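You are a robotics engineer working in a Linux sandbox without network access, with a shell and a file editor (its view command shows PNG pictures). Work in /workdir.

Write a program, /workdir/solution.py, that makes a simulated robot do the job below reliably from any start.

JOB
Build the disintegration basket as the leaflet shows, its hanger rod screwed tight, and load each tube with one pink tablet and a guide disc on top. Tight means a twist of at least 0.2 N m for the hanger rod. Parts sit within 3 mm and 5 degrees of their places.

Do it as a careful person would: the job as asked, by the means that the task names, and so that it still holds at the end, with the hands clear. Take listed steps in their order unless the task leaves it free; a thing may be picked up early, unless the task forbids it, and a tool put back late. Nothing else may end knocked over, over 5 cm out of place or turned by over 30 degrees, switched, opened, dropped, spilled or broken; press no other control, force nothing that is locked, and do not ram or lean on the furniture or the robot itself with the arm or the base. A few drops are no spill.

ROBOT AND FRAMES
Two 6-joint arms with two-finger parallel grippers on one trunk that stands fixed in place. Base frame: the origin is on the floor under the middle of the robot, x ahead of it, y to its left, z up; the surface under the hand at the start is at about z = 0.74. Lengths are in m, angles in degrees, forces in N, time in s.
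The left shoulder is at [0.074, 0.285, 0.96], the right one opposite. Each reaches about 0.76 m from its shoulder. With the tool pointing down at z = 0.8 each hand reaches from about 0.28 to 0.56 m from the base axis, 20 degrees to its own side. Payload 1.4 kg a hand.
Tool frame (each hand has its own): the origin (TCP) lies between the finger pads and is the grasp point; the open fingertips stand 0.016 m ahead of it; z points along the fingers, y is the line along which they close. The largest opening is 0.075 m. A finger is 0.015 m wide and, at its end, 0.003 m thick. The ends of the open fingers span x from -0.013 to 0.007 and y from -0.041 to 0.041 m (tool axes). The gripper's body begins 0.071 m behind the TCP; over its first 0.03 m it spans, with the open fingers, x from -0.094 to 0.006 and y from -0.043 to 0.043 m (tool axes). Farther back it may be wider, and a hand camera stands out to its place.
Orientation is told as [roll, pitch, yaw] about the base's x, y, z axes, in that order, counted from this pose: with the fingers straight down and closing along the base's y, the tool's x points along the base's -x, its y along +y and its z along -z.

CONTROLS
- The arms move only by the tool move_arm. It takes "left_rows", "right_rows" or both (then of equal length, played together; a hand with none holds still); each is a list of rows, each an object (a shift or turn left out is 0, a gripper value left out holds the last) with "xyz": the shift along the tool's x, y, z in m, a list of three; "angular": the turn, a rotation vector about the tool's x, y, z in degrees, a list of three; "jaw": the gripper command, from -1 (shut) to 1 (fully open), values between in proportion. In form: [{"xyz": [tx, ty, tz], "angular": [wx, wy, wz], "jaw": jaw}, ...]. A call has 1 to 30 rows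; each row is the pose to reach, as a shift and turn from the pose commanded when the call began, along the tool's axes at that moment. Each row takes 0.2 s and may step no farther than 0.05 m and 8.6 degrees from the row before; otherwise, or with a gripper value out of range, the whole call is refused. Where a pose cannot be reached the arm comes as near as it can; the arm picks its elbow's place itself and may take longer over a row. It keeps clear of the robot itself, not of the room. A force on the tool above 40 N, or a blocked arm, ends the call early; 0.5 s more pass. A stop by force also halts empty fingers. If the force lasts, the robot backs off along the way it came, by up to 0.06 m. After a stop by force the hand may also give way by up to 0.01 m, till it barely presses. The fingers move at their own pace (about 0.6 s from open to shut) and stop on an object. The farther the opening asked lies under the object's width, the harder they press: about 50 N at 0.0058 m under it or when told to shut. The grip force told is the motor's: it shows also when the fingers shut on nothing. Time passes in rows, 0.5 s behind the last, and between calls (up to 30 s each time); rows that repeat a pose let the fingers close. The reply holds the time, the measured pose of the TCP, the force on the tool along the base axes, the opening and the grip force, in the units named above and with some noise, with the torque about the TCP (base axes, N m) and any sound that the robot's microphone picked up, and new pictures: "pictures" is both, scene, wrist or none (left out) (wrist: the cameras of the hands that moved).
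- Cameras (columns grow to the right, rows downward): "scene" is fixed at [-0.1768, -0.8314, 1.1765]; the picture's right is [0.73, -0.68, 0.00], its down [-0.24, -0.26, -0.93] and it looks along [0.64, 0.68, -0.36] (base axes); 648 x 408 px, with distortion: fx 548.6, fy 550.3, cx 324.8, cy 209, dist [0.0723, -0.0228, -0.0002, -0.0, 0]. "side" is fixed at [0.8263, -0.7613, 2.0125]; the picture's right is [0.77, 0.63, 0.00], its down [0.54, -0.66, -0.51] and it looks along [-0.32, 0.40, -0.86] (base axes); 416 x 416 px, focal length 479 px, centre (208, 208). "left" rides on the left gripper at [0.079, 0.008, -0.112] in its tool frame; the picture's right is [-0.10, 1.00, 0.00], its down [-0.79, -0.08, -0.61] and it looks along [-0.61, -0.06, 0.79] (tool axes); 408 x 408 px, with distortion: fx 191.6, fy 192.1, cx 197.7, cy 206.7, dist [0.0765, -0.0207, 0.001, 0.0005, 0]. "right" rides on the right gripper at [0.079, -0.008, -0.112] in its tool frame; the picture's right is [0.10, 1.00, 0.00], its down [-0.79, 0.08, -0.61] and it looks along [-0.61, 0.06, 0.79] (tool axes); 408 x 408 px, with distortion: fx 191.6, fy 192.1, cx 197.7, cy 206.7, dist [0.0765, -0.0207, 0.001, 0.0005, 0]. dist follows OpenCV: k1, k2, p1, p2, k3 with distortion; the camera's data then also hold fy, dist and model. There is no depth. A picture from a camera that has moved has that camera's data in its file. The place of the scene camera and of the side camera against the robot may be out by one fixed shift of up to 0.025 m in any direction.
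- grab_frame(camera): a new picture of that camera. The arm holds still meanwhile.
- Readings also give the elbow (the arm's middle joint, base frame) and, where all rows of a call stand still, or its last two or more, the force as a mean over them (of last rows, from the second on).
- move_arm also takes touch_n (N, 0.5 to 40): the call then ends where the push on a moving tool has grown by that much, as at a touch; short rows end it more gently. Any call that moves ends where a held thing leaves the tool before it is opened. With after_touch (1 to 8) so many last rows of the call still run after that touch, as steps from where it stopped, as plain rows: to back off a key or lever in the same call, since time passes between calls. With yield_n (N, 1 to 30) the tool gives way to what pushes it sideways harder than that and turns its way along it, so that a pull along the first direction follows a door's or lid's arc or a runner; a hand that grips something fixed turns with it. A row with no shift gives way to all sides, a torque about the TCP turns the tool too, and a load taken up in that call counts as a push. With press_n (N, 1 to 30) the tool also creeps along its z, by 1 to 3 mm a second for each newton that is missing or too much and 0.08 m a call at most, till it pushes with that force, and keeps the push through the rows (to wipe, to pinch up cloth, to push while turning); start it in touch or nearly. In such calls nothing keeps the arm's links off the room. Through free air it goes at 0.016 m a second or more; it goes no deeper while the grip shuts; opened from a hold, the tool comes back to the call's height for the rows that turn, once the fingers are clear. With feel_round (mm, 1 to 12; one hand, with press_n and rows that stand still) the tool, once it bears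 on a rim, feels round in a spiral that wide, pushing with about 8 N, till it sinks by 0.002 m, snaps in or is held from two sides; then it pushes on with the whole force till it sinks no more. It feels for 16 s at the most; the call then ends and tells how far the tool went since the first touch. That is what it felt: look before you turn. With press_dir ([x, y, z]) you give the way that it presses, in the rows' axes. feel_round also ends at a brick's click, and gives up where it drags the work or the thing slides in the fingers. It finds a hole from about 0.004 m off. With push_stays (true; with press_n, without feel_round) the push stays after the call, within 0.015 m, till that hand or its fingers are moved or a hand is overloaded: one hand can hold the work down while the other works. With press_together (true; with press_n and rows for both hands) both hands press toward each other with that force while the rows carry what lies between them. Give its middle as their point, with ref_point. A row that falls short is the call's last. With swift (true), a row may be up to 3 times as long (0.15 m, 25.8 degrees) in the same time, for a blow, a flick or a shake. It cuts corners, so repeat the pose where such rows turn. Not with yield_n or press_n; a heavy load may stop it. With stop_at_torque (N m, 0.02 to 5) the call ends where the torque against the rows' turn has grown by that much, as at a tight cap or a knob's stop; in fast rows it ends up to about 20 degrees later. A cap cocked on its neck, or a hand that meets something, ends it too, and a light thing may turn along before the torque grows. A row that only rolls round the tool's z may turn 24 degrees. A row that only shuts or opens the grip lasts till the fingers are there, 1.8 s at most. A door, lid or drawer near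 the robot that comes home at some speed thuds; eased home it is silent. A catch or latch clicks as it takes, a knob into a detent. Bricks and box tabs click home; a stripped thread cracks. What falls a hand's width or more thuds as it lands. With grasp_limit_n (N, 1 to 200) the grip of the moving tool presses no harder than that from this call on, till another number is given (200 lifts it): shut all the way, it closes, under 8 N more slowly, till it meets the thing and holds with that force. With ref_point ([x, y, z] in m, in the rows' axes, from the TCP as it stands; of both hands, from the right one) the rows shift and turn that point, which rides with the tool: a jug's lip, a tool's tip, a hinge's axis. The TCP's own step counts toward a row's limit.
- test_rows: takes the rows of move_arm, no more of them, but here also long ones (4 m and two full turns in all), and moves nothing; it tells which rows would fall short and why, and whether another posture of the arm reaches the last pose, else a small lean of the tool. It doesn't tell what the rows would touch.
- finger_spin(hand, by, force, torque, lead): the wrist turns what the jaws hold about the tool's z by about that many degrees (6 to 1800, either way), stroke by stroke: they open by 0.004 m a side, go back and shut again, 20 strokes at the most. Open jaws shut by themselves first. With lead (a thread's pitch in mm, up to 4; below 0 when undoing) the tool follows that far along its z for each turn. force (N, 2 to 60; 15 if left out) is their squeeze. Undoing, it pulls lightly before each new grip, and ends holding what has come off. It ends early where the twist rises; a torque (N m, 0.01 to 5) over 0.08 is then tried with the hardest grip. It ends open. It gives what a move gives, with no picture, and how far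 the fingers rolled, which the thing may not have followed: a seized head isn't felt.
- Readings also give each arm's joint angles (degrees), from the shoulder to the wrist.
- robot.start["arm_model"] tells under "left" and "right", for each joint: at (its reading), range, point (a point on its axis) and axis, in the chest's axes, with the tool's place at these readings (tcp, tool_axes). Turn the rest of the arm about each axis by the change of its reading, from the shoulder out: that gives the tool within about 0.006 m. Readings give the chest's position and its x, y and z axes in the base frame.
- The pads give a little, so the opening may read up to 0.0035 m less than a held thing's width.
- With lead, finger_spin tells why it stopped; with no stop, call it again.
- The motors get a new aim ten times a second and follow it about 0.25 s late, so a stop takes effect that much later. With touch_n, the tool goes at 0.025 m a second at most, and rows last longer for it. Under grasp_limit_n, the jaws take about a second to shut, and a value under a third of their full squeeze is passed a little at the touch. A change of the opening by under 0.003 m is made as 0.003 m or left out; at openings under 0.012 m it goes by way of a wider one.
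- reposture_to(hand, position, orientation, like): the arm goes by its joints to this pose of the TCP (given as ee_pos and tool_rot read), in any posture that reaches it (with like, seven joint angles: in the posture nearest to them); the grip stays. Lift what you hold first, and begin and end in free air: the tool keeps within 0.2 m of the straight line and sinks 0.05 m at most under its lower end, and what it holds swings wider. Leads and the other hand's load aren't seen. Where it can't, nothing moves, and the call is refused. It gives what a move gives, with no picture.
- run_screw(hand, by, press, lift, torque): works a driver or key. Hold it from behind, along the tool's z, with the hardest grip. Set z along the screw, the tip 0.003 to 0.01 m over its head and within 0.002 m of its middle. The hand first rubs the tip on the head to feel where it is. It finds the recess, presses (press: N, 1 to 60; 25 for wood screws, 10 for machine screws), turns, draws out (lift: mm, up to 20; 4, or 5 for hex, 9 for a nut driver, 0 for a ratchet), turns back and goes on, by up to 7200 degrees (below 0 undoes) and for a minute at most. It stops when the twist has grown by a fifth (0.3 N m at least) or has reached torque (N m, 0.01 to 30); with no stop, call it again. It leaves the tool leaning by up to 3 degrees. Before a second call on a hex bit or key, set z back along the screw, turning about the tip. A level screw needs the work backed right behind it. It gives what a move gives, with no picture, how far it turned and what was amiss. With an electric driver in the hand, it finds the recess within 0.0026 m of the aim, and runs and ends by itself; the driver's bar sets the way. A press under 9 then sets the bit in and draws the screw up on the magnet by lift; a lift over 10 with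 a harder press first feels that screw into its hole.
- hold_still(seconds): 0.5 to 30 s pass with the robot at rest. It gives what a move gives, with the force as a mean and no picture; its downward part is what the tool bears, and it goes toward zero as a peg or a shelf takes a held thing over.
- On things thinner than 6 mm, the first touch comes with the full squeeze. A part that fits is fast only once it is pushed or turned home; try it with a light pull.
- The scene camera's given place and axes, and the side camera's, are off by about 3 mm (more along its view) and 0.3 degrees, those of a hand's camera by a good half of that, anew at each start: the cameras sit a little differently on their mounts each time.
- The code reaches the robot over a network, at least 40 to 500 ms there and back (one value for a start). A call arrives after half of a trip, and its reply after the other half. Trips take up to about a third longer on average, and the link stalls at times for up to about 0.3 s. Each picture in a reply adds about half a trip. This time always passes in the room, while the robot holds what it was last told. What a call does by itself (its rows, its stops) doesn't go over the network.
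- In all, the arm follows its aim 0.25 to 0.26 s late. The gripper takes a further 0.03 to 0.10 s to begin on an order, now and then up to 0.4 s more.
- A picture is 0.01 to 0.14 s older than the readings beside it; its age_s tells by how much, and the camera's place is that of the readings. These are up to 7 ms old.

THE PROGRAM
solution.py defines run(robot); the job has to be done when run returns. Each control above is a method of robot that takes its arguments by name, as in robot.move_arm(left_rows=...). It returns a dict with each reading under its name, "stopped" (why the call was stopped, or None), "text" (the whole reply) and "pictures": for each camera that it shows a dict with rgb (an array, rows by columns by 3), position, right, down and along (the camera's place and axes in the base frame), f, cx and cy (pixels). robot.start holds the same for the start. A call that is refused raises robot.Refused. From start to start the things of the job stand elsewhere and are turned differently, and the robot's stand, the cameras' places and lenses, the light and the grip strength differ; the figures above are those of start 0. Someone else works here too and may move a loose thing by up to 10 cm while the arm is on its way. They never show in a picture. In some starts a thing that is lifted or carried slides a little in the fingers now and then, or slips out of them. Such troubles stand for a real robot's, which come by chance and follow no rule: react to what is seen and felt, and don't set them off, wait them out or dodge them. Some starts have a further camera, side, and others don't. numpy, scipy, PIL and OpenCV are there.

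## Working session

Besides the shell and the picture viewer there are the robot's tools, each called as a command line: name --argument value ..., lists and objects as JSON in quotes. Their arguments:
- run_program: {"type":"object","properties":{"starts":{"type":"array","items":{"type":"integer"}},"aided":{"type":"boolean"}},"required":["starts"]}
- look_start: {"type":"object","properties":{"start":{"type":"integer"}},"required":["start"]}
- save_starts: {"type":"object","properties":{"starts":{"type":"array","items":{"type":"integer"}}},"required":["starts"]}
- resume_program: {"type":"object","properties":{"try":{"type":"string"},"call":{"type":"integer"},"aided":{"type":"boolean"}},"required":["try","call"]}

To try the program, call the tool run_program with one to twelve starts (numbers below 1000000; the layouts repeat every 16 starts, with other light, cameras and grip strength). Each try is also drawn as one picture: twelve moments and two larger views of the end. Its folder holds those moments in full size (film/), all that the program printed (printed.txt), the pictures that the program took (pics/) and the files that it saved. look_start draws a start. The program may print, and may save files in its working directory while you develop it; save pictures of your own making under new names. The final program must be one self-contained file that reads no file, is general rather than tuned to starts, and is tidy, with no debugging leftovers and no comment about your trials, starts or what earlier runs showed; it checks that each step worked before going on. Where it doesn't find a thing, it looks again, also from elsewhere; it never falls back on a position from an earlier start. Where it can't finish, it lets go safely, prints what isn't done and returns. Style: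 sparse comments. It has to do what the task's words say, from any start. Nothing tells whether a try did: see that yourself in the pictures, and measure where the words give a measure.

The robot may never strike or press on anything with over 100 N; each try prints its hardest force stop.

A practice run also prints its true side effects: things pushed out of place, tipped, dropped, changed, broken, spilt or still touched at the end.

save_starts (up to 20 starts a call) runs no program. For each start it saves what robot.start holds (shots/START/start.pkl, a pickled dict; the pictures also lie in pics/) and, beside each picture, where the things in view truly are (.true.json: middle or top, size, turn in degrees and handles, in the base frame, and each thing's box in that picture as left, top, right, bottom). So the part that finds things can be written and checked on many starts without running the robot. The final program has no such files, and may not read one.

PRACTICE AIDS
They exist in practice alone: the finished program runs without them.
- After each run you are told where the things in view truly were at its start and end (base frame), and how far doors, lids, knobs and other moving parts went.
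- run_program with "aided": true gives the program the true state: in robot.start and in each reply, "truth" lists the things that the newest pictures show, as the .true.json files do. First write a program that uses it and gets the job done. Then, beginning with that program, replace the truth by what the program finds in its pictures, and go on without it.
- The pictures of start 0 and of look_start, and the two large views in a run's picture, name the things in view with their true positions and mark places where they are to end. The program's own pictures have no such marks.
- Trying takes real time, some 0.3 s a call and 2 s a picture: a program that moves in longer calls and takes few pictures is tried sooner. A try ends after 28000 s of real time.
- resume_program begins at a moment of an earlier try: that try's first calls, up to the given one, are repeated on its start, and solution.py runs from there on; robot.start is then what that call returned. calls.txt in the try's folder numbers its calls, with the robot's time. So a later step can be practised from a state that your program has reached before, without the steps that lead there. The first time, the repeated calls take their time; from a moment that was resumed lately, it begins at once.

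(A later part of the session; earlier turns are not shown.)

```bash
cd /workdir; mkdir -p dev; cat > dev/base.py <<'EOF'
import numpy as np, pickle, os, time
from scipy.spatial.transform import Rotation as Ro
R0=np.diag([-1.,1,-1])
def rpy(a): return Ro.from_euler('xyz',a,degrees=True).as_matrix()@R0
def torpy(R): return Ro.from_matrix(R@R0).as_euler('xyz',degrees=True)
np.set_printoptions(precision=4,suppress=True,linewidth=200)
class Bot:
    def __init__(s,robot):
        s.r=robot; s.last=robot.start; s.log=[]
        s.cmd={h:[np.array(s.last[h+'_ee_pos']),rpy(s.last[h+'_tool_rot'])] for h in('left','right')}
    def pose(s,h): return np.array(s.last[h+'_ee_pos']),rpy(s.last[h+'_tool_rot'])
    def rec(s,rep,tag,**kw):
        s.last=rep
        s.log.append(dict(tag=tag,rep={k:v for k,v in rep.items()},cmd={h:(c[0].copy(),c[1].copy()) for h,c in s.cmd.items()},**kw))
        return rep
    def go(s,h,p,R,jaw=None,step=0.04,astep=7.5,hold=1,tag='',**kw):
        p0,Rc=s.cmd[h]; p=np.array(p,float)
        d=Rc.T@(p-p0); w=Ro.from_matrix(Rc.T@R).as_rotvec(degrees=True)
        n=max(1,int(np.ceil(max(np.linalg.norm(d)/step,np.linalg.norm(w)/astep))))
        if n+hold>30:
            f=25/n
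            s.go(h,p0+(p-p0)*f,Rc@Ro.from_rotvec(w*f,degrees=True).as_matrix(),jaw,step,astep,0,tag)
            return s.go(h,p,R,jaw,step,astep,hold,tag,**kw)
        rows=[{'xyz':list(map(float,d*min(1,k/n))),'angular':list(map(float,w*min(1,k/n)))} for k in range(1,n+1+hold)]
        if jaw is not None:
            for r in rows: r['jaw']=float(jaw)
        s.cmd[h]=[p,R]
        rep=s.rec(s.r.move_arm(**{h+'_rows':rows},**kw),tag,hand=h)
        q,Q=s.pose(h)
        print(tag,h,'t',rep['time'],'cmd',p,'err',(q-p)*1000,'rot',Ro.from_matrix(Q@R.T).as_rotvec(degrees=True).round(2),'F',rep[h+'_wrist_force'],'w',rep[h+'_width'],'J',rep[h+'_joint angles'],rep['stopped'] or '')
        return rep
    def save(s): pickle.dump(s.log,open('log.pkl','wb'))
EOF
cat > dev/e1.py <<'EOF'
def run(robot):
    print(os.getcwd(),os.listdir('.'))
    print([a for a in dir(robot) if not a.startswith('__')])
    b=Bot(robot)
    try:
        P=np.array([0.53,-0.11,0])
        b.go('left',[0.33,0.30,0.97],rpy([0,0,0]),pictures='both',tag='l0')
        print(b.last['text'])
        for k,(dx,dy,z,a) in enumerate([(0,0,.95,[0,0,0]),(0,0,.88,[0,0,0]),(0,0,.84,[0,0,0]),(0.03,0,.81,[0,0,0]),(0,0,.81,[0,0,0]),(0,0,.81,[0,0,45]),(0,0,.86,[0,0,0]),(0.,0,.83,[0,-35,0]),(-.02,0,.93,[0,0,0])]):
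            b.go('right',P+[dx,dy,z],rpy(a),pictures='wrist',tag=f'p{k}')
        b.go('right',[0.5,-0.33,.93],rpy([0,0,0]),pictures='wrist',tag='rack')
        b.go('right',[0.53,-0.38,.82],rpy([0,0,0]),pictures='wrist',tag='rack')
        b.go('right',[0.53,-0.38,.93],rpy([0,0,0]),tag='rack')
        b.go('right',[0.61,-0.29,.91],rpy([0,0,0]),pictures='both',tag='rod')
        b.go('right',[0.61,-0.29,.91],rpy([0,-30,0]),pictures='both',tag='rod')
        b.go('left',[0.5,0.28,.88],rpy([0,0,0]),pictures='wrist',tag='top')
        b.go('left',[0.5,0.28,.80],rpy([0,0,0]),pictures='both',tag='top',jaw=0)
        b.go('left',[0.5,0.28,.88],rpy([0,0,0]),pictures='wrist',tag='top',jaw=-1)
        print(b.last.get('truth'))
    finally:
        b.save()
EOF
cat dev/base.py dev/e1.py > solution.py
python3 - <<'EOF'
import pickle,numpy as np
d=pickle.load(open('/workdir/shots/0/start.pkl','rb'));p=d['pictures']['scene']
def bp(u,v,z):
    r=p['along']+p['right']*(u-p['cx'])/p['f']+p['down']*(v-p['cy'])/p['fy'];c=p['position']+[.009,-.005,0.0]
    return c+r*(z-c[2])/r[2]
print(bp(337.7,220.6,.77),bp(170+138/3.5,40+510/3.5,.748),bp(170+995/3.5,40+672/3.5,.775))
EOF
```

```text
[ 0.52948193 -0.12482779  0.77      ] [0.4944961  0.28945854 0.748     ] [ 0.63942349 -0.31963295  0.775     ]
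```

```bash
cd /workdir; sed -i 's/P=np.array(\[0.53,-0.11,0\])/P=np.array([0.53,-0.122,0])/; s/\[0.61,-0.29,.91\]/[0.62,-0.31,.91]/g' dev/e1.py; cat dev/base.py dev/e1.py > solution.py
```

```text
(no output)
```

run_program --starts '[0]' --aided true

```text
start 0: the program ran to its end; ended at 30 s after 18 calls; force stops 0; side effects: none; picture: runs/002_start0/film.png
truly, at the start (base frame, m): basket tube middle [0.68, 0.086, 0.779], turned 146.0 degrees; pink test tablet middle [0.734, -0.351, 0.743], turned -115.0 degrees; guide disc middle [0.542, -0.288, 0.759], turned -98.0 degrees; basket tube middle [0.439, -0.025, 0.779], turned 42.0 degrees; pink test tablet middle [0.368, -0.539, 0.743], turned -32.0 degrees; guide disc middle [0.536, -0.334, 0.759], turned -98.0 degrees; basket tube middle [0.34, -0.152, 0.779], turned 23.0 degrees; pink test tablet middle [0.504, -0.211, 0.743], turned -119.0 degrees; guide disc middle [0.529, -0.379, 0.759], turned -98.0 degrees; basket tube middle [0.628, 0.224, 0.779], turned -88.0 degrees; pink test tablet middle [0.573, -0.21, 0.743], turned 88.0 degrees; guide disc middle [0.523, -0.425, 0.759], turned -98.0 degrees; basket tube middle [0.448, 0.175, 0.753], turned -107.0 degrees; pink test tablet middle [0.404, -0.155, 0.743], turned 12.0 degrees; guide disc middle [0.517, -0.47, 0.759], turned -98.0 degrees; basket tube middle [0.554, 0.061, 0.787], turned 120.0 degrees
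truly, at the end (base frame, m): basket tube middle [0.68, 0.086, 0.779], turned 146.0 degrees; pink test tablet middle [0.734, -0.351, 0.743], turned -115.0 degrees; guide disc middle [0.542, -0.288, 0.759], turned -98.0 degrees; basket tube middle [0.439, -0.025, 0.779], turned 42.0 degrees; pink test tablet middle [0.368, -0.539, 0.743], turned -32.0 degrees; guide disc middle [0.536, -0.334, 0.759], turned -98.0 degrees; basket tube middle [0.34, -0.152, 0.779], turned 23.0 degrees; pink test tablet middle [0.504, -0.211, 0.743], turned -119.0 degrees; guide disc middle [0.529, -0.379, 0.759], turned -98.0 degrees; basket tube middle [0.628, 0.224, 0.779], turned -88.0 degrees; pink test tablet middle [0.573, -0.21, 0.743], turned 88.0 degrees; guide disc middle [0.523, -0.425, 0.759], turned -98.0 degrees; basket tube middle [0.448, 0.175, 0.753], turned -107.0 degrees; pink test tablet middle [0.404, -0.155, 0.743], turned 12.0 degrees; guide disc middle [0.517, -0.47, 0.759], turned -98.0 degrees; basket tube middle [0.554, 0.061, 0.787], turned 120.0 degrees
.5, 0.0, 61.6, 61.7, 90.3, 2.1] 
top left t 29.8 cmd [0.5  0.28 0.88] err [-0.1  1.5 -3.1] rot [ 0.3  0.4 -0.1] F [7.6, -0.7, -0.1] w 0.0 J [2.3, 54.0, 0.0, 49.4, 77.0, 90.3, 2.2] 
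[{'name': 'basket tube', 'centre': [0.68, 0.086, 0.779], 'size': [0.026, 0.026, 0.078], 'yaw': 146.0, 'tilt': 0, 'foot_top_z': [0.74, 0.817]}, {'name': 'pink test tablet', 'centre': [0.734, -0.351, 0.743], 'size': [0.012, 0.012, 0.006], 'yaw': -115.0, 'tilt': 0, 'foot_top_z': [0.74, 0.746]}, {'name': 'guide disc', 'centre': [0.542, -0.288, 0.759], 'size': [0.021, 0.021, 0.01], 'yaw': -98.0, 'tilt': 0, 'foot_top_z': [0.754, 0.763]}, {'name': 'basket tube', 'centre': [0.439, -0.025, 0.779], 'size': [0.026, 0.026, 0.078], 'yaw': 42.0, 'tilt': 0, 'foot_top_z': [0.74, 0.817]}, {'name': 'pink test tablet', 'centre': [0.368, -0.539, 0.743], 'size': [0.012, 0.012, 0.006], 'yaw': -32.0, 'tilt': 0, 'foot_top_z': [0.74, 0.746]}, {'name': 'guide disc', 'centre': [0.536, -0.334, 0.759], 'size': [0.021, 0.021, 0.01], 'yaw': -98.0, 'tilt': 0, 'foot_top_z': [0.754, 0.763]}, {'name': 'basket tube', 'centre': [0.34, -0.152, 0.779], 'size': [0.026, 0.026, 0.078], 'yaw': 23.0, 'tilt': 0, 'foot_top_z': [0.74, 0.817]}, {'name': 'pink test tablet', 'centre': [0.504, -0.211, 0.743], 'size': [0.012, 0.012, 0.006], 'yaw': -119.0, 'tilt': 0, 'foot_top_z': [0.74, 0.746]}, {'name': 'guide disc', 'centre': [0.529, -0.379, 0.759], 'size': [0.021, 0.021, 0.01], 'yaw': -98.0, 'tilt': 0, 'foot_top_z': [0.754, 0.763]}, {'name': 'basket tube', 'centre': [0.628, 0.224, 0.779], 'size': [0.026, 0.026, 0.078], 'yaw': -88.0, 'tilt': 0, 'foot_top_z': [0.74, 0.817]}, {'name': 'pink test tablet', 'centre': [0.573, -0.21, 0.743], 'size': [0.012, 0.012, 0.006], 'yaw': 88.0, 'tilt': 0, 'foot_top_z': [0.74, 0.746]}, {'name': 'guide disc', 'centre': [0.523, -0.425, 0.759], 'size': [0.021, 0.021, 0.01], 'yaw': -98.0, 'tilt': 0, 'foot_top_z': [0.754, 0.763]}, {'name': 'basket tube', 'centre': [0.448, 0.175, 0.753], 'size':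 [0.026, 0.026, 0.078], 'yaw': -107.0, 'tilt': 90, 'foot_top_z': [0.735, 0.771]}, {'name': 'pink test tablet', 'centre': [0.404, -0.155, 0.743], 'size': [0.012, 0.012, 0.006], 'yaw': 12.0, 'tilt': 0, 'foot_top_z': [0.74, 0.746]}, {'name': 'guide disc', 'centre': [0.517, -0.47, 0.759], 'size': [0.021, 0.021, 0.01], 'yaw': -98.0, 'tilt': 0, 'foot_top_z': [0.754, 0.763]}, {'name': 'basket tube', 'centre': [0.554, 0.061, 0.787], 'size': [0.026, 0.026, 0.078], 'yaw': 120.0, 'tilt': 0, 'foot_top_z': [0.748, 0.825]}]
```

```bash
cd /workdir; ls -R runs | head -80; cut -c1-330 runs/002_start0/printed.txt | head -45; head -5 runs/002_start0/calls.txt | cut -c1-300
```

```text
runs:
002_start0

runs/002_start0:
calls.txt
film
film.png
log.pkl
pics
printed.txt
solution.py

runs/002_start0/film:
00_0s.png
01_2s.png
02_2s.png
03_8s.png
04_14s.png
05_19s.png
06_19s.png
07_24s.png
08_25s.png
09_28s.png
10_28s.png
11_30s.png

runs/002_start0/pics:
000_left.json
000_left.png
000_right.json
000_right.png
000_scene.json
000_scene.png
000_side.json
000_side.png
001_left.json
001_left.png
001_scene.json
001_scene.png
002_right.json
002_right.png
003_right.json
003_right.png
004_right.json
004_right.png
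005_right.json
005_right.png
007_right.json
007_right.png
008_right.json
008_right.png
009_right.json
009_right.png
011_right.json
011_right.png
012_right.json
012_right.png
013_right.json
013_right.png
015_right.json
015_right.png
017_right.json
017_right.png
017_scene.json
017_scene.png
018_right.json
018_right.png
018_scene.json
018_scene.png
019_left.json
019_left.png
020_left.json
020_left.png
020_scene.json
020_scene.png
021_left.json
021_left.png
/workdir/runs/002_start0 ['.link', 'solution.py', 'printed.txt', 'pics']
['Refused', '_answer', '_n', 'start']
l0 left t 2.4 cmd [0.33 0.3  0.97] err [-1.1  1.4  0.4] rot [ 0.8 -0.2  0. ] F [-1.9, -0.3, -1.3] w 0.075 J [0.1, 8.7, 0.0, 97.3, 73.7, 90.8, 0.2] 
time: 2.4
left_ee_pos: [0.3289, 0.3014, 0.9704]
left_tool_rot: [0.8, -0.2, 0.0]
left_wrist_force: [-1.9, -0.3, -1.3]
left_torque: [0.12, -0.07, 0.03]
left_width: 0.075
left_finger_force: 0.1
left_joint angles: [0.1, 8.7, 0.0, 97.3, 73.7, 90.8, 0.2]
left_elbow: [0.1201, 0.3, 1.221]
right_ee_pos: [0.2965, -0.2613, 0.9704]
right_tool_rot: [0.3, -0.2, -0.2]
right_wrist_force: [0.3, -0.3, -0.6]
right_torque: [-0.02, -0.01, 0.0]
right_width: 0.075
right_finger_force: 0.0
right_joint angles: [7.7, 2.2, 0.0, 104.5, 73.0, 89.8, 7.9]
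right_elbow: [0.0902, -0.2961, 1.2239]
left joints allow a turn about the tool's z of: [120.0, -120.0]
chest position: [0.0001, 0.0002, 0.9602]
chest axes: [[1.0, 0.0, 0.0], [0.0, 1.0, 0.0], [0.0, 0.0, 1.0]]
p0 right t 4.3 cmd [ 0.53  -0.122  0.95 ] err [-65.9 -42.2   3.3] rot [ 1.1  -2.6  -0.08] F [10.3, 2.5, 1.5] w 0.075 J [16.7, 45.8, 0.0, 46.2, 85.2, 89.7, 16.8] 
p1 right t 5.6 cmd [ 0.53  -0.122  0.88 ] err [-75.4 -45.    4.4] rot [ 0.4 -0.2 -0.1] F [5.7, 0.6, 1.5] w 0.075 J [16.7, 44.8, 0.0, 64.2, 70.8, 89.7, 16.9] 
p2 right t 6.8 cmd [ 0.53  -0.122  0.84 ] err [-74.5 -44.1   8.9] rot [ 0.6 -0.9 -0.1] F [0.2, -0.8, 0.8] w 0.075 J [16.8, 45.7, 0.0, 70.5, 62.8, 89.7, 16.9] 
p3 right t 8.0 cmd [ 0.56  -0.122  0.81 ] err [-74.4 -42.5   7.3] rot [ 0.6  -1.   -0.09] F [-3.7, -0.9, 0.1] w 0.075 J [16.0, 55.3, 0.0, 60.4, 63.2, 89.7, 16.1] 
p4 right t 9.1 cmd [ 0.53  -0.122  0.81 ] err [-76.1 -45.6   0.9] rot [ 0.2  0.2 -0.2] F [4.3, 0.2, -0.5] w 0.075 J [16.7, 49.1, 0.0, 73.6, 57.5, 89.7, 16.9] 
p5 right t 11.3 cmd [ 0.53  -0.122  0.81 ] err [-75.6 -45.8   1.8] rot [-0.   -0.14 -0.3 ] F [1.6, 0.0, 0.2] w 0.075 J [21.0, 48.4, 0.0, 74.6, 56.9, 90.0, -23.7] 
p6 right t 13.7 cmd [ 0.53  -0.122  0.86 ] err [-77.  -44.4   0.3] rot [0.2 0.  0.2] F [0.0, 0.5, -1.4] w 0.075 J [17.0, 45.5, 0.0, 68.4, 66.0, 89.8, 16.7] 
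p7 right t 15.5 cmd [ 0.53  -0.122  0.83 ] err [-75.7 -44.6   2.4] rot [ 0.08  0.1  -0.24] F [-1.1, -0.7, -1.1] w 0.075 J [21.7, 21.6, 0.0, 118.5, 7.0, 102.3, 18.3] 
p8 right t 17.4 cmd [ 0.51  -0.122  0.93 ] err [-77.5 -44.8   5.9] rot [ 0.1 -1.1  0.2] F [-3.4, -0.5, -0.9] w 0.075 J [17.8, 37.5, 0.0, 64.5, 76.9, 90.2, 17.7] 
rack right t 19.4 cmd [ 0.5  -0.33  0.93] err [-76.2 -46.8   5.3] rot [-0.3 -0.8 -0.1] F [2.3, 0.5, 0.9] w 0.075 J [-10.6, 31.8, 0.0, 73.8, 73.5, 90.2, -10.5] 
rack right t 21.1 cmd [ 0.53 -0.38  0.82] err [-76.1 -44.7   6. ] rot [-0.3 -0.3 -0.1] F [-1.8, 2.0, 0.6] w 0.075 J [-15.8, 46.9, 0.0, 74.0, 58.8, 90.2, -15.8] 
rack right t 22.5 cmd [ 0.53 -0.38  0.93] err [-76.9 -44.8   2.1] rot [-0.3 -0.3 -0. ] F [-1.3, 1.6, -1.0] w 0.075 J [-15.9, 43.5, 0.0, 55.4, 80.7, 90.2, -15.8] 
rod right t 23.5 cmd [ 0.62 -0.31  0.91] err [-113.7  -89.5   13.4] rot [-1.1  -4.4   0.06] F [-14.9, 2.6, -5.0] w 0.075 J [-11.4, 54.5, 0.0, 37.1, 83.9, 90.2, -11.5] 
rod right t 25.3 cmd [ 0.62 -0.31  0.91] err [-129.9  -84.1   12.9] rot [ 0.09 -0.3   0.15] F [9.6, -1.5, 0.6] w 0.075 J [-13.8, 20.6, 0.0, 95.6, 34.3, 83.0, -12.0] 
top left t 27.2 cmd [0.5  0.28 0.88] err [-0.6  2.9  0.5] rot [ 0.7 -0.3 -0.2] F [-4.6, 0.9, -0.2] w 0.075 J [2.3, 52.7, 0.0, 50.8, 76.2, 90.7, 2.1] 
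top left t 28.4 cmd [0.5  0.28 0.8 ] err [1.  2.  2.6] rot [ 0.3 -0.2 -0.2] F [1.7, 0.1, 0.4] w 0.038 J [2.2, 56.5, 0.0, 61.6, 61.7, 90.3, 2.1] 
top left t 29.8 cmd [0.5  0.28 0.88] err [-0.1  1.5 -3.1] rot [ 0.3  0.4 -0.1] F [7.6, -0.7, -0.1] w 0.0 J [2.3, 54.0, 0.0, 49.4, 77.0, 90.3, 2.2] 
[{'name': 'basket tube', 'centre': [0.68, 0.086, 0.779], 'size': [0.026, 0.026, 0.078], 'yaw': 146.0, 'tilt': 0, 'foot_top_z': [0.74, 0.817]}, {'name': 'pink test tablet', 'centre': [0.734, -0.351, 0.743], 'size': [0.012, 0.012, 0.006], 'yaw': -115.0, 'tilt': 0, 'foot_top_z': [0.74, 0.746]}, {'name': 'guide disc', 'centre': [0.5
1 2.4 s move_arm
2 4.3 s move_arm
3 5.6 s move_arm
4 6.8 s move_arm
5 8.0 s move_arm
```

View /workdir/runs/002_start0/film.png

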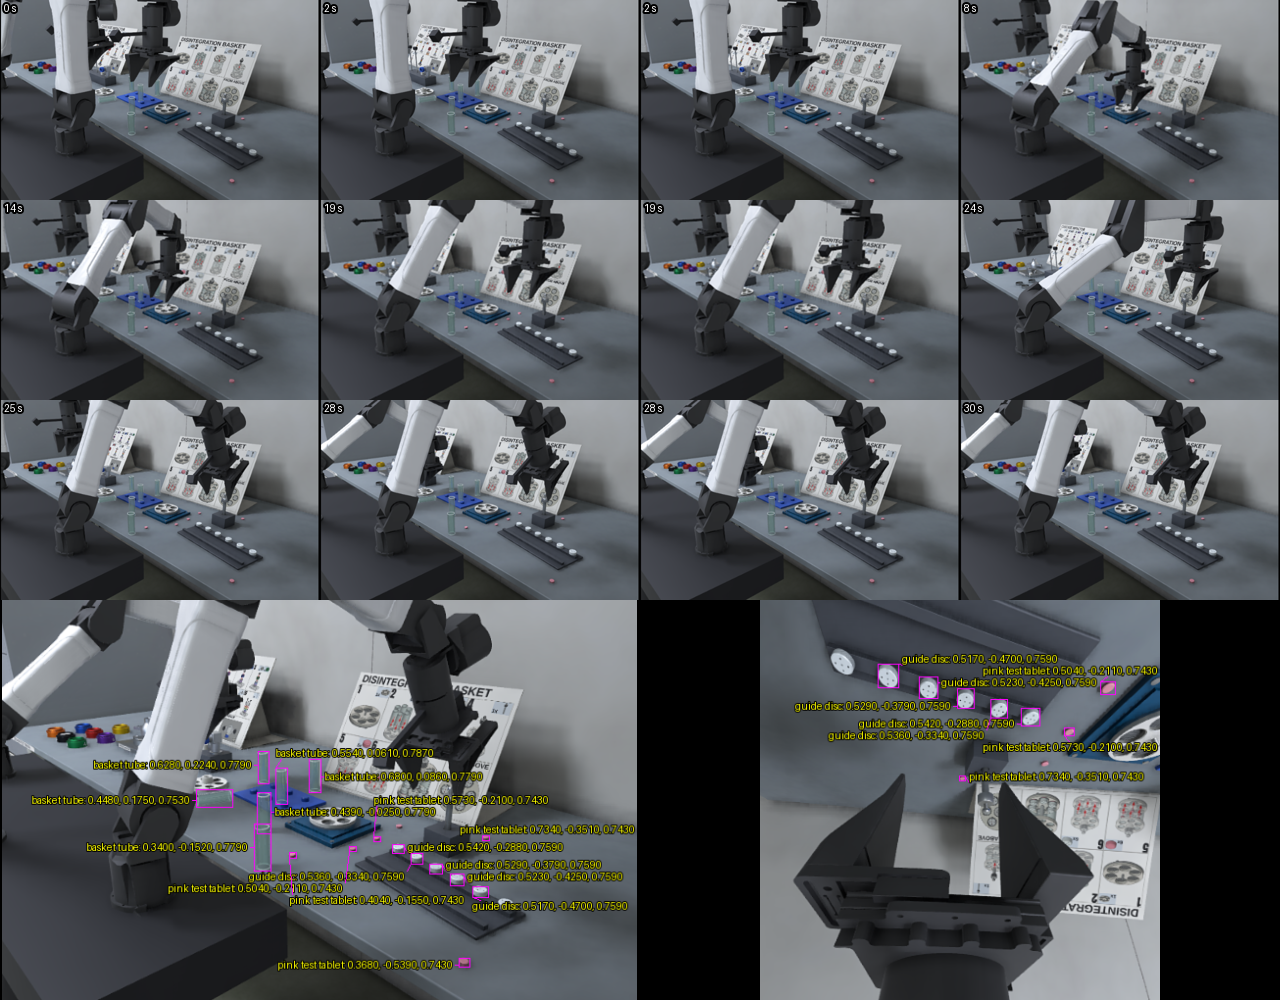

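```bash
cd /workdir; python3 -c "
import pickle
L=pickle.load(open('runs/002_start0/log.pkl','rb'))
for i in (1,):print(L[i]['rep']['text'],L[i]['rep']['stopped'],L[i]['rep'].keys())
"; cat > mont.py <<'EOF'
import sys
from PIL import Image, ImageDraw
# mont.py dst scale cols crop(l,t,r,b|-) files...
dst,s,cols,crop=sys.argv[1],float(sys.argv[2]),int(sys.argv[3]),sys.argv[4]
ims=[]
for f in sys.argv[5:]:
    im=Image.open(f).convert('RGB')
    if crop!='-': im=im.crop(tuple(map(int,crop.split(','))))
    im=im.resize((int(im.width*s),int(im.height*s)),Image.BICUBIC)
    ImageDraw.Draw(im).text((3,3),f.split('/')[-1],fill=(255,255,0))
    ims.append(im)
w=max(i.width for i in ims);h=max(i.height for i in ims)
W=Image.new('RGB',(w*cols,h*((len(ims)+cols-1)//cols)))
for k,im in enumerate(ims): W.paste(im,((k%cols)*w,(k//cols)*h))
W.save(dst)
EOF
cd runs/002_start0/pics; python3 ../../../mont.py ../../../v/a.png 2.5 2 60,40,360,260 005_right.png 009_right.png 019_left.png 020_left.png 015_right.png 021_left.png
```

```text
time: 4.3
left_ee_pos: [0.329, 0.3014, 0.9704]
left_tool_rot: [0.8, -0.3, 0.1]
left_wrist_force: [-2.1, 0.1, -1.1]
left_torque: [0.09, 0.01, 0.0]
left_width: 0.075
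left_finger_force: 0.0
left_joint angles: [0.2, 8.7, 0.0, 97.3, 73.7, 90.8, 0.2]
left_elbow: [0.1201, 0.3, 1.221]
right_ee_pos: [0.4641, -0.1642, 0.9533]
right_tool_rot: [1.1, -2.6, -0.1]
right_wrist_force: [10.3, 2.5, 1.5]
right_torque: [0.09, -0.19, 0.01]
right_width: 0.075
right_finger_force: 0.1
right_joint angles: [16.7, 45.8, 0.0, 46.2, 85.2, 89.7, 16.8]
right_elbow: [0.2611, -0.24, 1.1442]
right hand out of reach, approached as far as the arm can: row 5 (row 5: joint 4 at its end (1 is at the shoulder); short by 0.011 m and 0.0 degrees)
right joints allow a turn about the tool's z of: [100.0, -140.0]
chest position: [0.0001, 0.0002, 0.9602]
chest axes: [[1.0, 0.0, 0.0], [0.0, 1.0, 0.0], [0.0, 0.0, 1.0]] None dict_keys(['stopped', 'text', 'time', 'left_ee_pos', 'left_tool_rot', 'left_wrist_force', 'left_torque', 'left_width', 'left_finger_force', 'left_joint angles', 'left_elbow', 'right_ee_pos', 'right_tool_rot', 'right_wrist_force', 'right_torque', 'right_width', 'right_finger_force', 'right_joint angles', 'right_elbow', 'right hand out of reach, approached as far as the arm can', "right joints allow a turn about the tool's z of", 'chest position', 'chest axes', 'truth', 'pictures'])
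```

View /workdir/v/a.png

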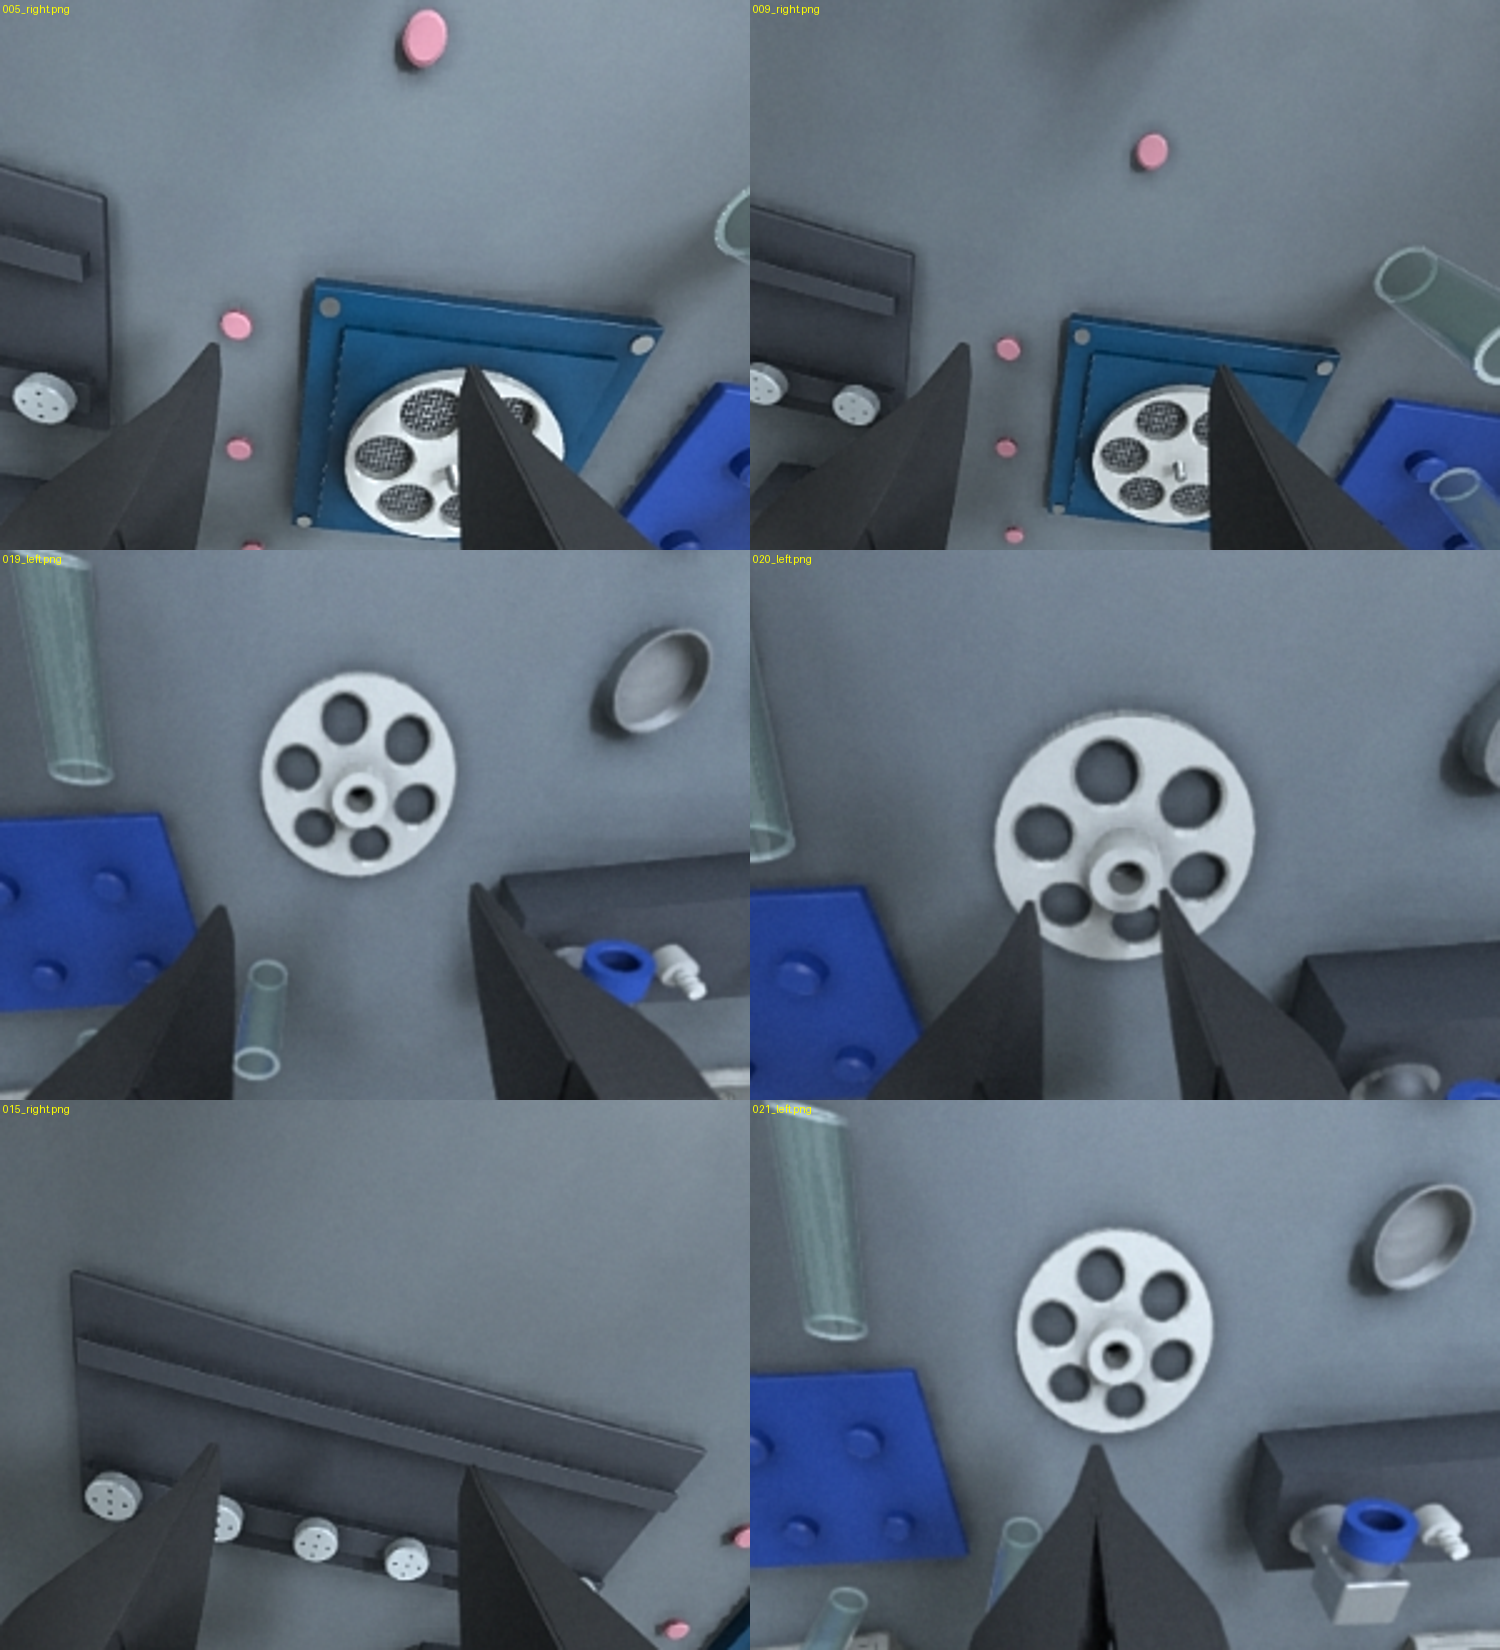

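```bash
cd /workdir; cat > fitk.py <<'EOF'
import pickle,numpy as np
from scipy.optimize import least_squares
from scipy.spatial.transform import Rotation as Ro
import sys; sys.path.insert(0,'dev')
from base import *
reps=[l['rep'] for l in pickle.load(open('runs/002_start0/log.pkl','rb'))]+[pickle.load(open(f'shots/{s}/start.pkl','rb')) for s in range(16)]
def rz(a):c,s=np.cos(a),np.sin(a);return np.array([[c,-s,0],[s,c,0],[0,0,1]])
def ry(a):c,s=np.cos(a),np.sin(a);return np.array([[c,0,s],[0,1,0],[-s,0,c]])
def rx(a):c,s=np.cos(a),np.sin(a);return np.array([[1,0,0],[0,c,-s],[0,s,c]])
def fk(h,J,x):
    sg=1 if h=='right' else -1
    q=np.radians([J[0],J[1],J[3],J[4],J[5],J[6]])
    l2,l3,a3,l4,tx,tz,o2,o4,ty=x
    R=rz(sg*q[0]);p=np.array([.06,-.3*sg,.96])+R@[.02,0,0]
    R=R@ry(q[1]+o2);p=p+R@[0,0,l2]
    R=R@ry(q[2]+a3);p=p+R@[0,0,l3]
    R=R@ry(q[3]-a3+o4);p=p+R@[0,0,l4]
    R=R@rx(sg*(q[4]-np.pi/2))@rz(sg*q[5])
    return p+R@[tx,ty,tz],R
def res(x):
    o=[]
    for r in reps:
        for h in('left','right'):
            p,R=fk(h,r[h+'_joint angles'],x)
            o+=list((p-r[h+'_ee_pos'])*1000)+list(Ro.from_matrix(R@rpy(r[h+'_tool_rot']).T).as_rotvec(degrees=True)*3)
    return np.array(o)
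r=least_squares(res,[.264,.2522,-.24,.074,.044,.1667,0,0,0])
print(r.x.round(5).tolist(),np.degrees(r.x[2]),r.fun.reshape(-1,6).std(0),np.abs(r.fun.reshape(-1,6)).max(0))
for h in('left','right'):
    A=[];B=[]
    for q in reps:
        if h in q['pictures']:
            p=q['pictures'][h];R=rpy(q[h+'_tool_rot'])
            A.append(R.T@(p['position']-q[h+'_ee_pos']));B.append(R.T@np.array([p['right'],p['down'],p['along']]).T)
    print(h,np.mean(A,0).round(5).tolist(),np.std(A,0));print(np.mean(B,0).T.round(4).tolist(),np.std(B,0).max())
    print(Ro.from_matrix(np.mean(B,0)).as_euler('ZYX',degrees=True),Ro.from_matrix(np.mean(B,0)).as_euler('YXZ',degrees=True))
print([q['pictures']['left']['f'] for q in reps[18:]])
EOF
python3 fitk.py
```

```text
[0.26419, 0.25231, -0.23962, 0.0742, 0.04403, 0.16638, -0.00057, 0.00067, -1e-05] -13.728981034879032 [0.1911 0.2279 0.2308 0.0917 0.1561 0.1708] [0.7109 0.4965 0.5864 0.373  0.3451 0.3112]
left [0.07897, 0.00781, -0.11299] [0.0002 0.0002 0.0002]
[[-0.0974, 0.9952, 0.0004], [-0.787, -0.0768, -0.6121], [-0.6092, -0.0599, 0.7908]] 0.0011810963795398054
[ 95.5904  -0.0216 -37.7422] [-37.6088   3.4356  94.4129]
right [0.07925, -0.008, -0.11153] [0.0004 0.0005 0.0003]
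[[0.0973, 0.9953, 0.0004], [-0.7872, 0.0773, -0.6119], [-0.609, 0.0592, 0.7909]] 0.0010488737670007024
[ 84.4135  -0.024  -37.7271] [-37.5966  -3.396   85.5616]
[191.6, 191.6, 191.6, 191.6, 191.6, 191.6, 191.6, 191.6, 191.6, 191.6, 191.6, 191.6, 191.6, 191.6, 191.6, 191.6]
```

```bash
cd /workdir; cat >> fitk.py <<'EOF'
for h in('left','right'):
    for i,q in enumerate(reps):
        if h in q['pictures']:
            p=q['pictures'][h];R=rpy(q[h+'_tool_rot'])
            print(h,i,(R.T@(p['position']-q[h+'_ee_pos'])*1000).round(1),Ro.from_matrix(R.T@np.array([p['right'],p['down'],p['along']]).T).as_euler('ZYX',degrees=True).round(2),q[h+'_width'],p['age_s'])
EOF
python3 fitk.py | tail -52
```

```text
[[0.0973, 0.9953, 0.0004], [-0.7872, 0.0773, -0.6119], [-0.609, 0.0592, 0.7909]] 0.0010488737670007024
[ 84.4135  -0.024  -37.7271] [-37.5966  -3.396   85.5616]
[191.6, 191.6, 191.6, 191.6, 191.6, 191.6, 191.6, 191.6, 191.6, 191.6, 191.6, 191.6, 191.6, 191.6, 191.6, 191.6]
left 0 [  78.9    7.9 -112.9] [ 95.56  -0.09 -37.78] 0.075 0.042
left 15 [  79.     8.  -112.5] [ 95.57  -0.11 -37.76] 0.075 0.025
left 16 [  78.8    7.9 -112.7] [ 95.56  -0.08 -37.7 ] 0.038 0.05
left 17 [  79.1    8.2 -112.8] [ 95.62  -0.09 -37.73] 0.0 0.022
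left 18 [  79.2    7.8 -113. ] [ 95.6   -0.06 -37.76] 0.075 0.051
left 19 [  79.2    7.8 -113.1] [ 95.59  -0.04 -37.78] 0.075 0.021
left 20 [  79.4    7.5 -112.9] [ 95.56   0.05 -37.82] 0.0751 0.104
left 21 [  78.7    7.6 -113. ] [ 95.58   0.04 -37.76] 0.075 0.094
left 22 [  78.8    7.7 -112.8] [ 95.56  -0.11 -37.68] 0.075 0.036
left 23 [  78.7    7.8 -113.4] [ 95.66  -0.03 -37.67] 0.075 0.101
left 24 [  78.7    7.6 -113. ] [ 95.7   -0.01 -37.77] 0.075 0.031
left 25 [  79.2    7.9 -113. ] [ 95.6   -0.11 -37.76] 0.0749 0.049
left 26 [  79.     8.  -113.2] [ 95.63   0.02 -37.8 ] 0.0749 0.02
left 27 [  79.1    7.6 -113.1] [ 95.59   0.1  -37.73] 0.0751 0.039
left 28 [  79.1    8.  -113.2] [ 95.62   0.12 -37.74] 0.0749 0.033
left 29 [  78.8    7.6 -112.8] [ 95.5    0.02 -37.69] 0.075 0.024
left 30 [  78.7    7.8 -113.1] [ 95.62  -0.04 -37.69] 0.0749 0.022
left 31 [  78.9    7.6 -112.9] [ 95.54  -0.01 -37.78] 0.075 0.04
left 32 [  78.9    8.  -113.3] [ 95.57  -0.07 -37.74] 0.075 0.016
left 33 [  78.9    7.8 -112.9] [ 95.56   0.05 -37.73] 0.075 0.034
right 1 [  79.4   -8.4 -111.7] [ 84.4   -0.05 -37.76] 0.075 0.022
right 2 [  79.4   -8.5 -111.4] [ 84.43  -0.09 -37.65] 0.075 0.044
right 3 [  79.2   -8.3 -111.9] [ 84.42  -0.06 -37.67] 0.075 0.046
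right 4 [  79.4   -8.2 -111.6] [ 84.47  -0.06 -37.76] 0.075 0.048
right 5 [  79.3   -8.2 -111.7] [ 84.42  -0.   -37.66] 0.075 0.037
right 6 [  79.4   -7.7 -111.5] [ 84.38   0.01 -37.67] 0.075 0.035
right 7 [  79.3   -8.3 -111.5] [ 84.38  -0.08 -37.71] 0.075 0.046
right 8 [  79.7   -8.3 -112.2] [ 84.41  -0.05 -37.74] 0.075 0.033
right 9 [  79.4   -8.  -111.6] [ 84.45  -0.07 -37.68] 0.075 0.042
right 10 [  79.2   -8.1 -111.4] [ 84.41  -0.08 -37.75] 0.075 0.051
right 11 [  79.3   -8.1 -111.6] [ 84.36  -0.06 -37.71] 0.075 0.028
right 13 [  79.    -8.6 -112. ] [ 84.36  -0.03 -37.72] 0.075 0.026
right 14 [  79.7   -7.9 -112. ] [ 84.43  -0.07 -37.69] 0.075 0.029
right 18 [  79.4   -8.4 -111.4] [ 84.45  -0.03 -37.74] 0.075 0.038
right 19 [  78.    -7.7 -111.4] [ 84.47  -0.02 -37.73] 0.075 0.044
right 20 [  78.7   -7.2 -111.7] [ 84.39   0.02 -37.81] 0.0751 0.102
right 21 [  78.9   -7.1 -111.6] [ 84.42  -0.01 -37.81] 0.075 0.089
right 22 [  79.1   -8.  -111.7] [ 84.39  -0.09 -37.68] 0.075 0.047
right 23 [  79.2   -8.5 -111.1] [ 84.5    0.02 -37.69] 0.075 0.125
right 24 [  79.9   -7.3 -111.2] [ 84.48  -0.07 -37.8 ] 0.075 0.044
right 25 [  78.1   -7.9 -111.5] [ 84.43  -0.05 -37.75] 0.0749 0.035
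right 26 [  79.4   -8.4 -111.2] [ 84.43   0.02 -37.81] 0.0749 0.037
right 27 [  78.7   -6.9 -111.1] [ 84.39   0.08 -37.77] 0.0751 0.043
right 28 [  80.    -8.  -111.4] [ 84.44   0.12 -37.78] 0.0749 0.02
right 29 [  79.6   -7.7 -111.4] [ 84.29   0.05 -37.71] 0.075 0.049
right 30 [  79.5   -7.9 -111.2] [ 84.41  -0.06 -37.64] 0.0749 0.024
right 31 [  79.5   -7.3 -111.5] [ 84.43  -0.03 -37.7 ] 0.075 0.017
right 32 [  79.5   -8.6 -111.1] [ 84.34  -0.1  -37.76] 0.075 0.017
right 33 [  79.1   -8.4 -111.8] [ 84.43   0.13 -37.74] 0.075 0.04
```

```bash
cd /workdir; cat >> dev/base.py <<'EOF'
def rz(a):c,s=np.cos(a),np.sin(a);return np.array([[c,-s,0],[s,c,0],[0,0,1]])
def ry(a):c,s=np.cos(a),np.sin(a);return np.array([[c,0,s],[0,1,0],[-s,0,c]])
def rx(a):c,s=np.cos(a),np.sin(a);return np.array([[1,0,0],[0,c,-s],[0,s,c]])
L2,L3,A3,L4,TX,TZ=.264,.2523,-.24,.0742,.044,.1664
LIM=np.radians([[-148,-88,2,-88,-88,-118],[148,118,175,88,88,118]])
def root(h): return np.array([.06,.3 if h=='left' else -.3,.96])
def fk(h,q):
    R=rz(q[0]);p=root(h)+R@[.02,0,0]
    R=R@ry(q[1]);p=p+R@[0,0,L2]
    R=R@ry(q[2]+A3);p=p+R@[0,0,L3]
    R=R@ry(q[3]-A3);p=p+R@[0,0,L4]
    R=R@rx(q[4])@rz(q[5])
    return p+R@[TX,0,TZ],R
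def ik(h,p,R):
    w=p-R@[TX,0,TZ]-root(h)
    q0=np.arctan2(w[1],w[0]);M=rz(-q0)@R
    a=np.arctan2(M[0,2],M[2,2])
    if a<-.5:a+=2*np.pi
    N=ry(-a)@M
    q4=np.arctan2(-N[1,2],N[2,2]);q5=np.arctan2(-N[0,1],N[0,0])
    r=np.hypot(w[0],w[1])-.02-L4*np.sin(a);z=w[2]-L4*np.cos(a)
    c=(r*r+z*z-L2*L2-L3*L3)/(2*L2*L3)
    if abs(c)>1:return None
    e=np.arccos(c);q1=np.arctan2(r,z)-np.arctan2(L3*np.sin(e),L2+L3*np.cos(e))
    q2=e-A3
    return np.array([q0,q1,q2,a-q1-q2,q4,q5])
def ok(h,p,R,m=2):
    q=ik(h,np.array(p),R)
    return q is not None and (q>LIM[0]+np.radians(m)).all() and (q<LIM[1]-np.radians(m)).all()
EOF
cat > t.py <<'EOF'
import sys; sys.path.insert(0,'dev')
from base import *
L=pickle.load(open('runs/002_start0/log.pkl','rb'))
for l in L[::3]:
    r=l['rep']
    for h in('left','right'): print(np.degrees(ik(h,np.array(r[h+'_ee_pos']),rpy(r[h+'_tool_rot']))).round(1),r[h+'_joint angles'])
for pitch in (0,-10,-20,-30,-45,-60):
    print(pitch,[ (z,max([r for r in np.arange(.1,.9,.005) if ok('right',[.06+r,-.3,z],rpy([0,pitch,0]))],default=0).__round__(3),min([r for r in np.arange(.0,.9,.005) if ok('right',[.06+r,-.3,z],rpy([0,pitch,0]))],default=0).__round__(3)) for z in (.756,.8,.84,.88,.92,.96,1.0)].__repr__().replace('np.float64',''))
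EOF
python3 t.py
```

```text
[-0.2  8.7 97.3 73.8 -0.8 -0.2] [0.1, 8.7, 0.0, 97.3, 73.7, 90.8, 0.2]
[  7.7   2.2 104.4  73.1  -0.3   7.9] [7.7, 2.2, 0.0, 104.5, 73.0, 89.8, 7.9]
[-0.2  8.7 97.3 73.7 -0.8 -0.2] [0.2, 8.7, 0.0, 97.3, 73.7, 90.8, 0.2]
[16.8 45.6 70.6 62.7 -0.3 16.9] [16.8, 45.7, 0.0, 70.5, 62.8, 89.7, 16.9]
[-0.1  8.7 97.3 73.7 -0.7 -0.1] [0.2, 8.7, 0.0, 97.3, 73.7, 90.7, 0.2]
[ 21.   48.3  74.7  56.9   0.1 -23.7] [21.0, 48.4, 0.0, 74.6, 56.9, 90.0, -23.7]
[-0.2  8.7 97.2 73.8 -0.7 -0.2] [0.2, 8.7, 0.0, 97.3, 73.7, 90.7, 0.2]
[17.8 37.5 64.5 76.9  0.2 17.6] [17.8, 37.5, 0.0, 64.5, 76.9, 90.2, 17.7]
[-0.2  8.7 97.2 73.8 -0.7 -0.2] [0.2, 8.7, 0.0, 97.2, 73.7, 90.7, 0.2]
[-15.9  43.5  55.4  80.7   0.2 -15.9] [-15.9, 43.5, 0.0, 55.4, 80.7, 90.2, -15.8]
[-2.3 52.8 50.6 76.4 -0.7 -2.1] [2.3, 52.7, 0.0, 50.8, 76.2, 90.7, 2.1]
[-13.8  20.6  95.5  34.4  -7.1 -12. ] [-13.8, 20.6, 0.0, 95.6, 34.3, 82.9, -12.0]
0 [(0.756, (0.49), (0.065)), (0.8, (0.485), (0.025)), (0.84, (0.475), (0.0)), (0.88, (0.46), (0.0)), (0.92, (0.435), (0.015)), (0.96, (0.395), (0.05)), (1.0, (0.335), (0.115))]
-10 [(0.756, (0.53), (0.105)), (0.8, (0.525), (0.06)), (0.84, (0.515), (0.0)), (0.88, (0.505), (0.005)), (0.92, (0.49), (0.025)), (0.96, (0.465), (0.05)), (1.0, (0.425), (0.085))]
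-20 [(0.756, (0.575), (0.15)), (0.8, (0.57), (0.11)), (0.84, (0.56), (0.03)), (0.88, (0.55), (0.02)), (0.92, (0.535), (0.03)), (0.96, (0.515), (0.045)), (1.0, (0.49), (0.07))]
-30 [(0.756, (0.615), (0.195)), (0.8, (0.61), (0.165)), (0.84, (0.605), (0.075)), (0.88, (0.595), (0.055)), (0.92, (0.58), (0.05)), (0.96, (0.56), (0.05)), (1.0, (0.54), (0.06))]
-45 [(0.756, (0.675), (0.255)), (0.8, (0.67), (0.245)), (0.84, (0.665), (0.21)), (0.88, (0.66), (0.13)), (0.92, (0.645), (0.105)), (0.96, (0.63), (0.09)), (1.0, (0.615), (0.09))]
-60 [(0.756, (0.72), (0.325)), (0.8, (0.72), (0.305)), (0.84, (0.72), (0.295)), (0.88, (0.715), (0.26)), (0.92, (0.705), (0.175)), (0.96, (0.695), (0.155)), (1.0, (0.68), (0.125))]
```

```bash
cd /workdir; cat > dev/e2.py <<'EOF'
def run(robot):
    b=Bot(robot)
    def go(h,p,R,**kw):
        assert ok(h,p,R),(p,torpy(R))
        return b.go(h,p,R,**kw)
    try:
        P=np.array([0.53,-0.122,0])
        go('left',[0.33,0.30,0.97],rpy([0,0,0]),tag='l0')
        for k,(dx,dy,z,a) in enumerate([(0,0,.95,[0,-25,20]),(0,0,.88,[0,-20,20]),(0,0,.84,[0,-15,20]),(0.02,0,.81,[0,-20,20]),(0.04,0.01,.80,[0,-25,20]),(0.0,0,.80,[0,-45,20]),(0,0,.80,[0,-60,20]),(0,0,.81,[0,-45,-20]),(0,0,.81,[0,-40,60]),(0,0,.81,[0,-10,90]),(0,0,.81,[0,-10,20]),(0,0,.81,[0,-10,-70]),(0,0,.90,[0,-20,20])]):
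            if ok('right',P+[dx,dy,z],rpy(a)): go('right',P+[dx,dy,z],rpy(a),pictures='wrist',tag=f'p{k}')
        go('right',[0.6,-0.31,.93],rpy([0,-30,0]),pictures='wrist',tag='rod')
        go('right',[0.635,-0.315,.89],rpy([0,-35,0]),pictures='wrist',tag='rod')
        go('right',[0.61,-0.315,.86],rpy([0,-60,0]),pictures='wrist',tag='rod')
        go('right',[0.55,-0.315,.90],rpy([0,-30,0]),tag='rod')
        go('right',[0.53,-0.38,.80],rpy([0,-20,0]),pictures='wrist',tag='rack')
        go('right',[0.53,-0.38,.90],rpy([0,-20,0]),tag='rack')
        go('right',P+[0,0,.90],rpy([0,-20,20]),tag='s')
        p=P+[0.02,0.007,.85];R=rpy([0,-20,20])
        go('right',p,R,pictures='wrist',tag='s')
        q0=ik('right',p,R)
        for j in range(6):
            q=q0.copy()
            for d in [.5,.5,.5,-.15,-.15,-.15,-.15,-.15,-.25,-.25,-.25,-.5,-.5,-.5,.15,.15,.15,.15,.15,.25,.25,.25]:
                q[j]+=np.radians(d)
                go('right',*fk('right',q),pictures='wrist',tag=f'j{j}')
            go('right',p,R,tag='back')
    finally:
        b.save()
EOF
cat dev/base.py dev/e2.py > solution.py
```

```text
(no output)
```

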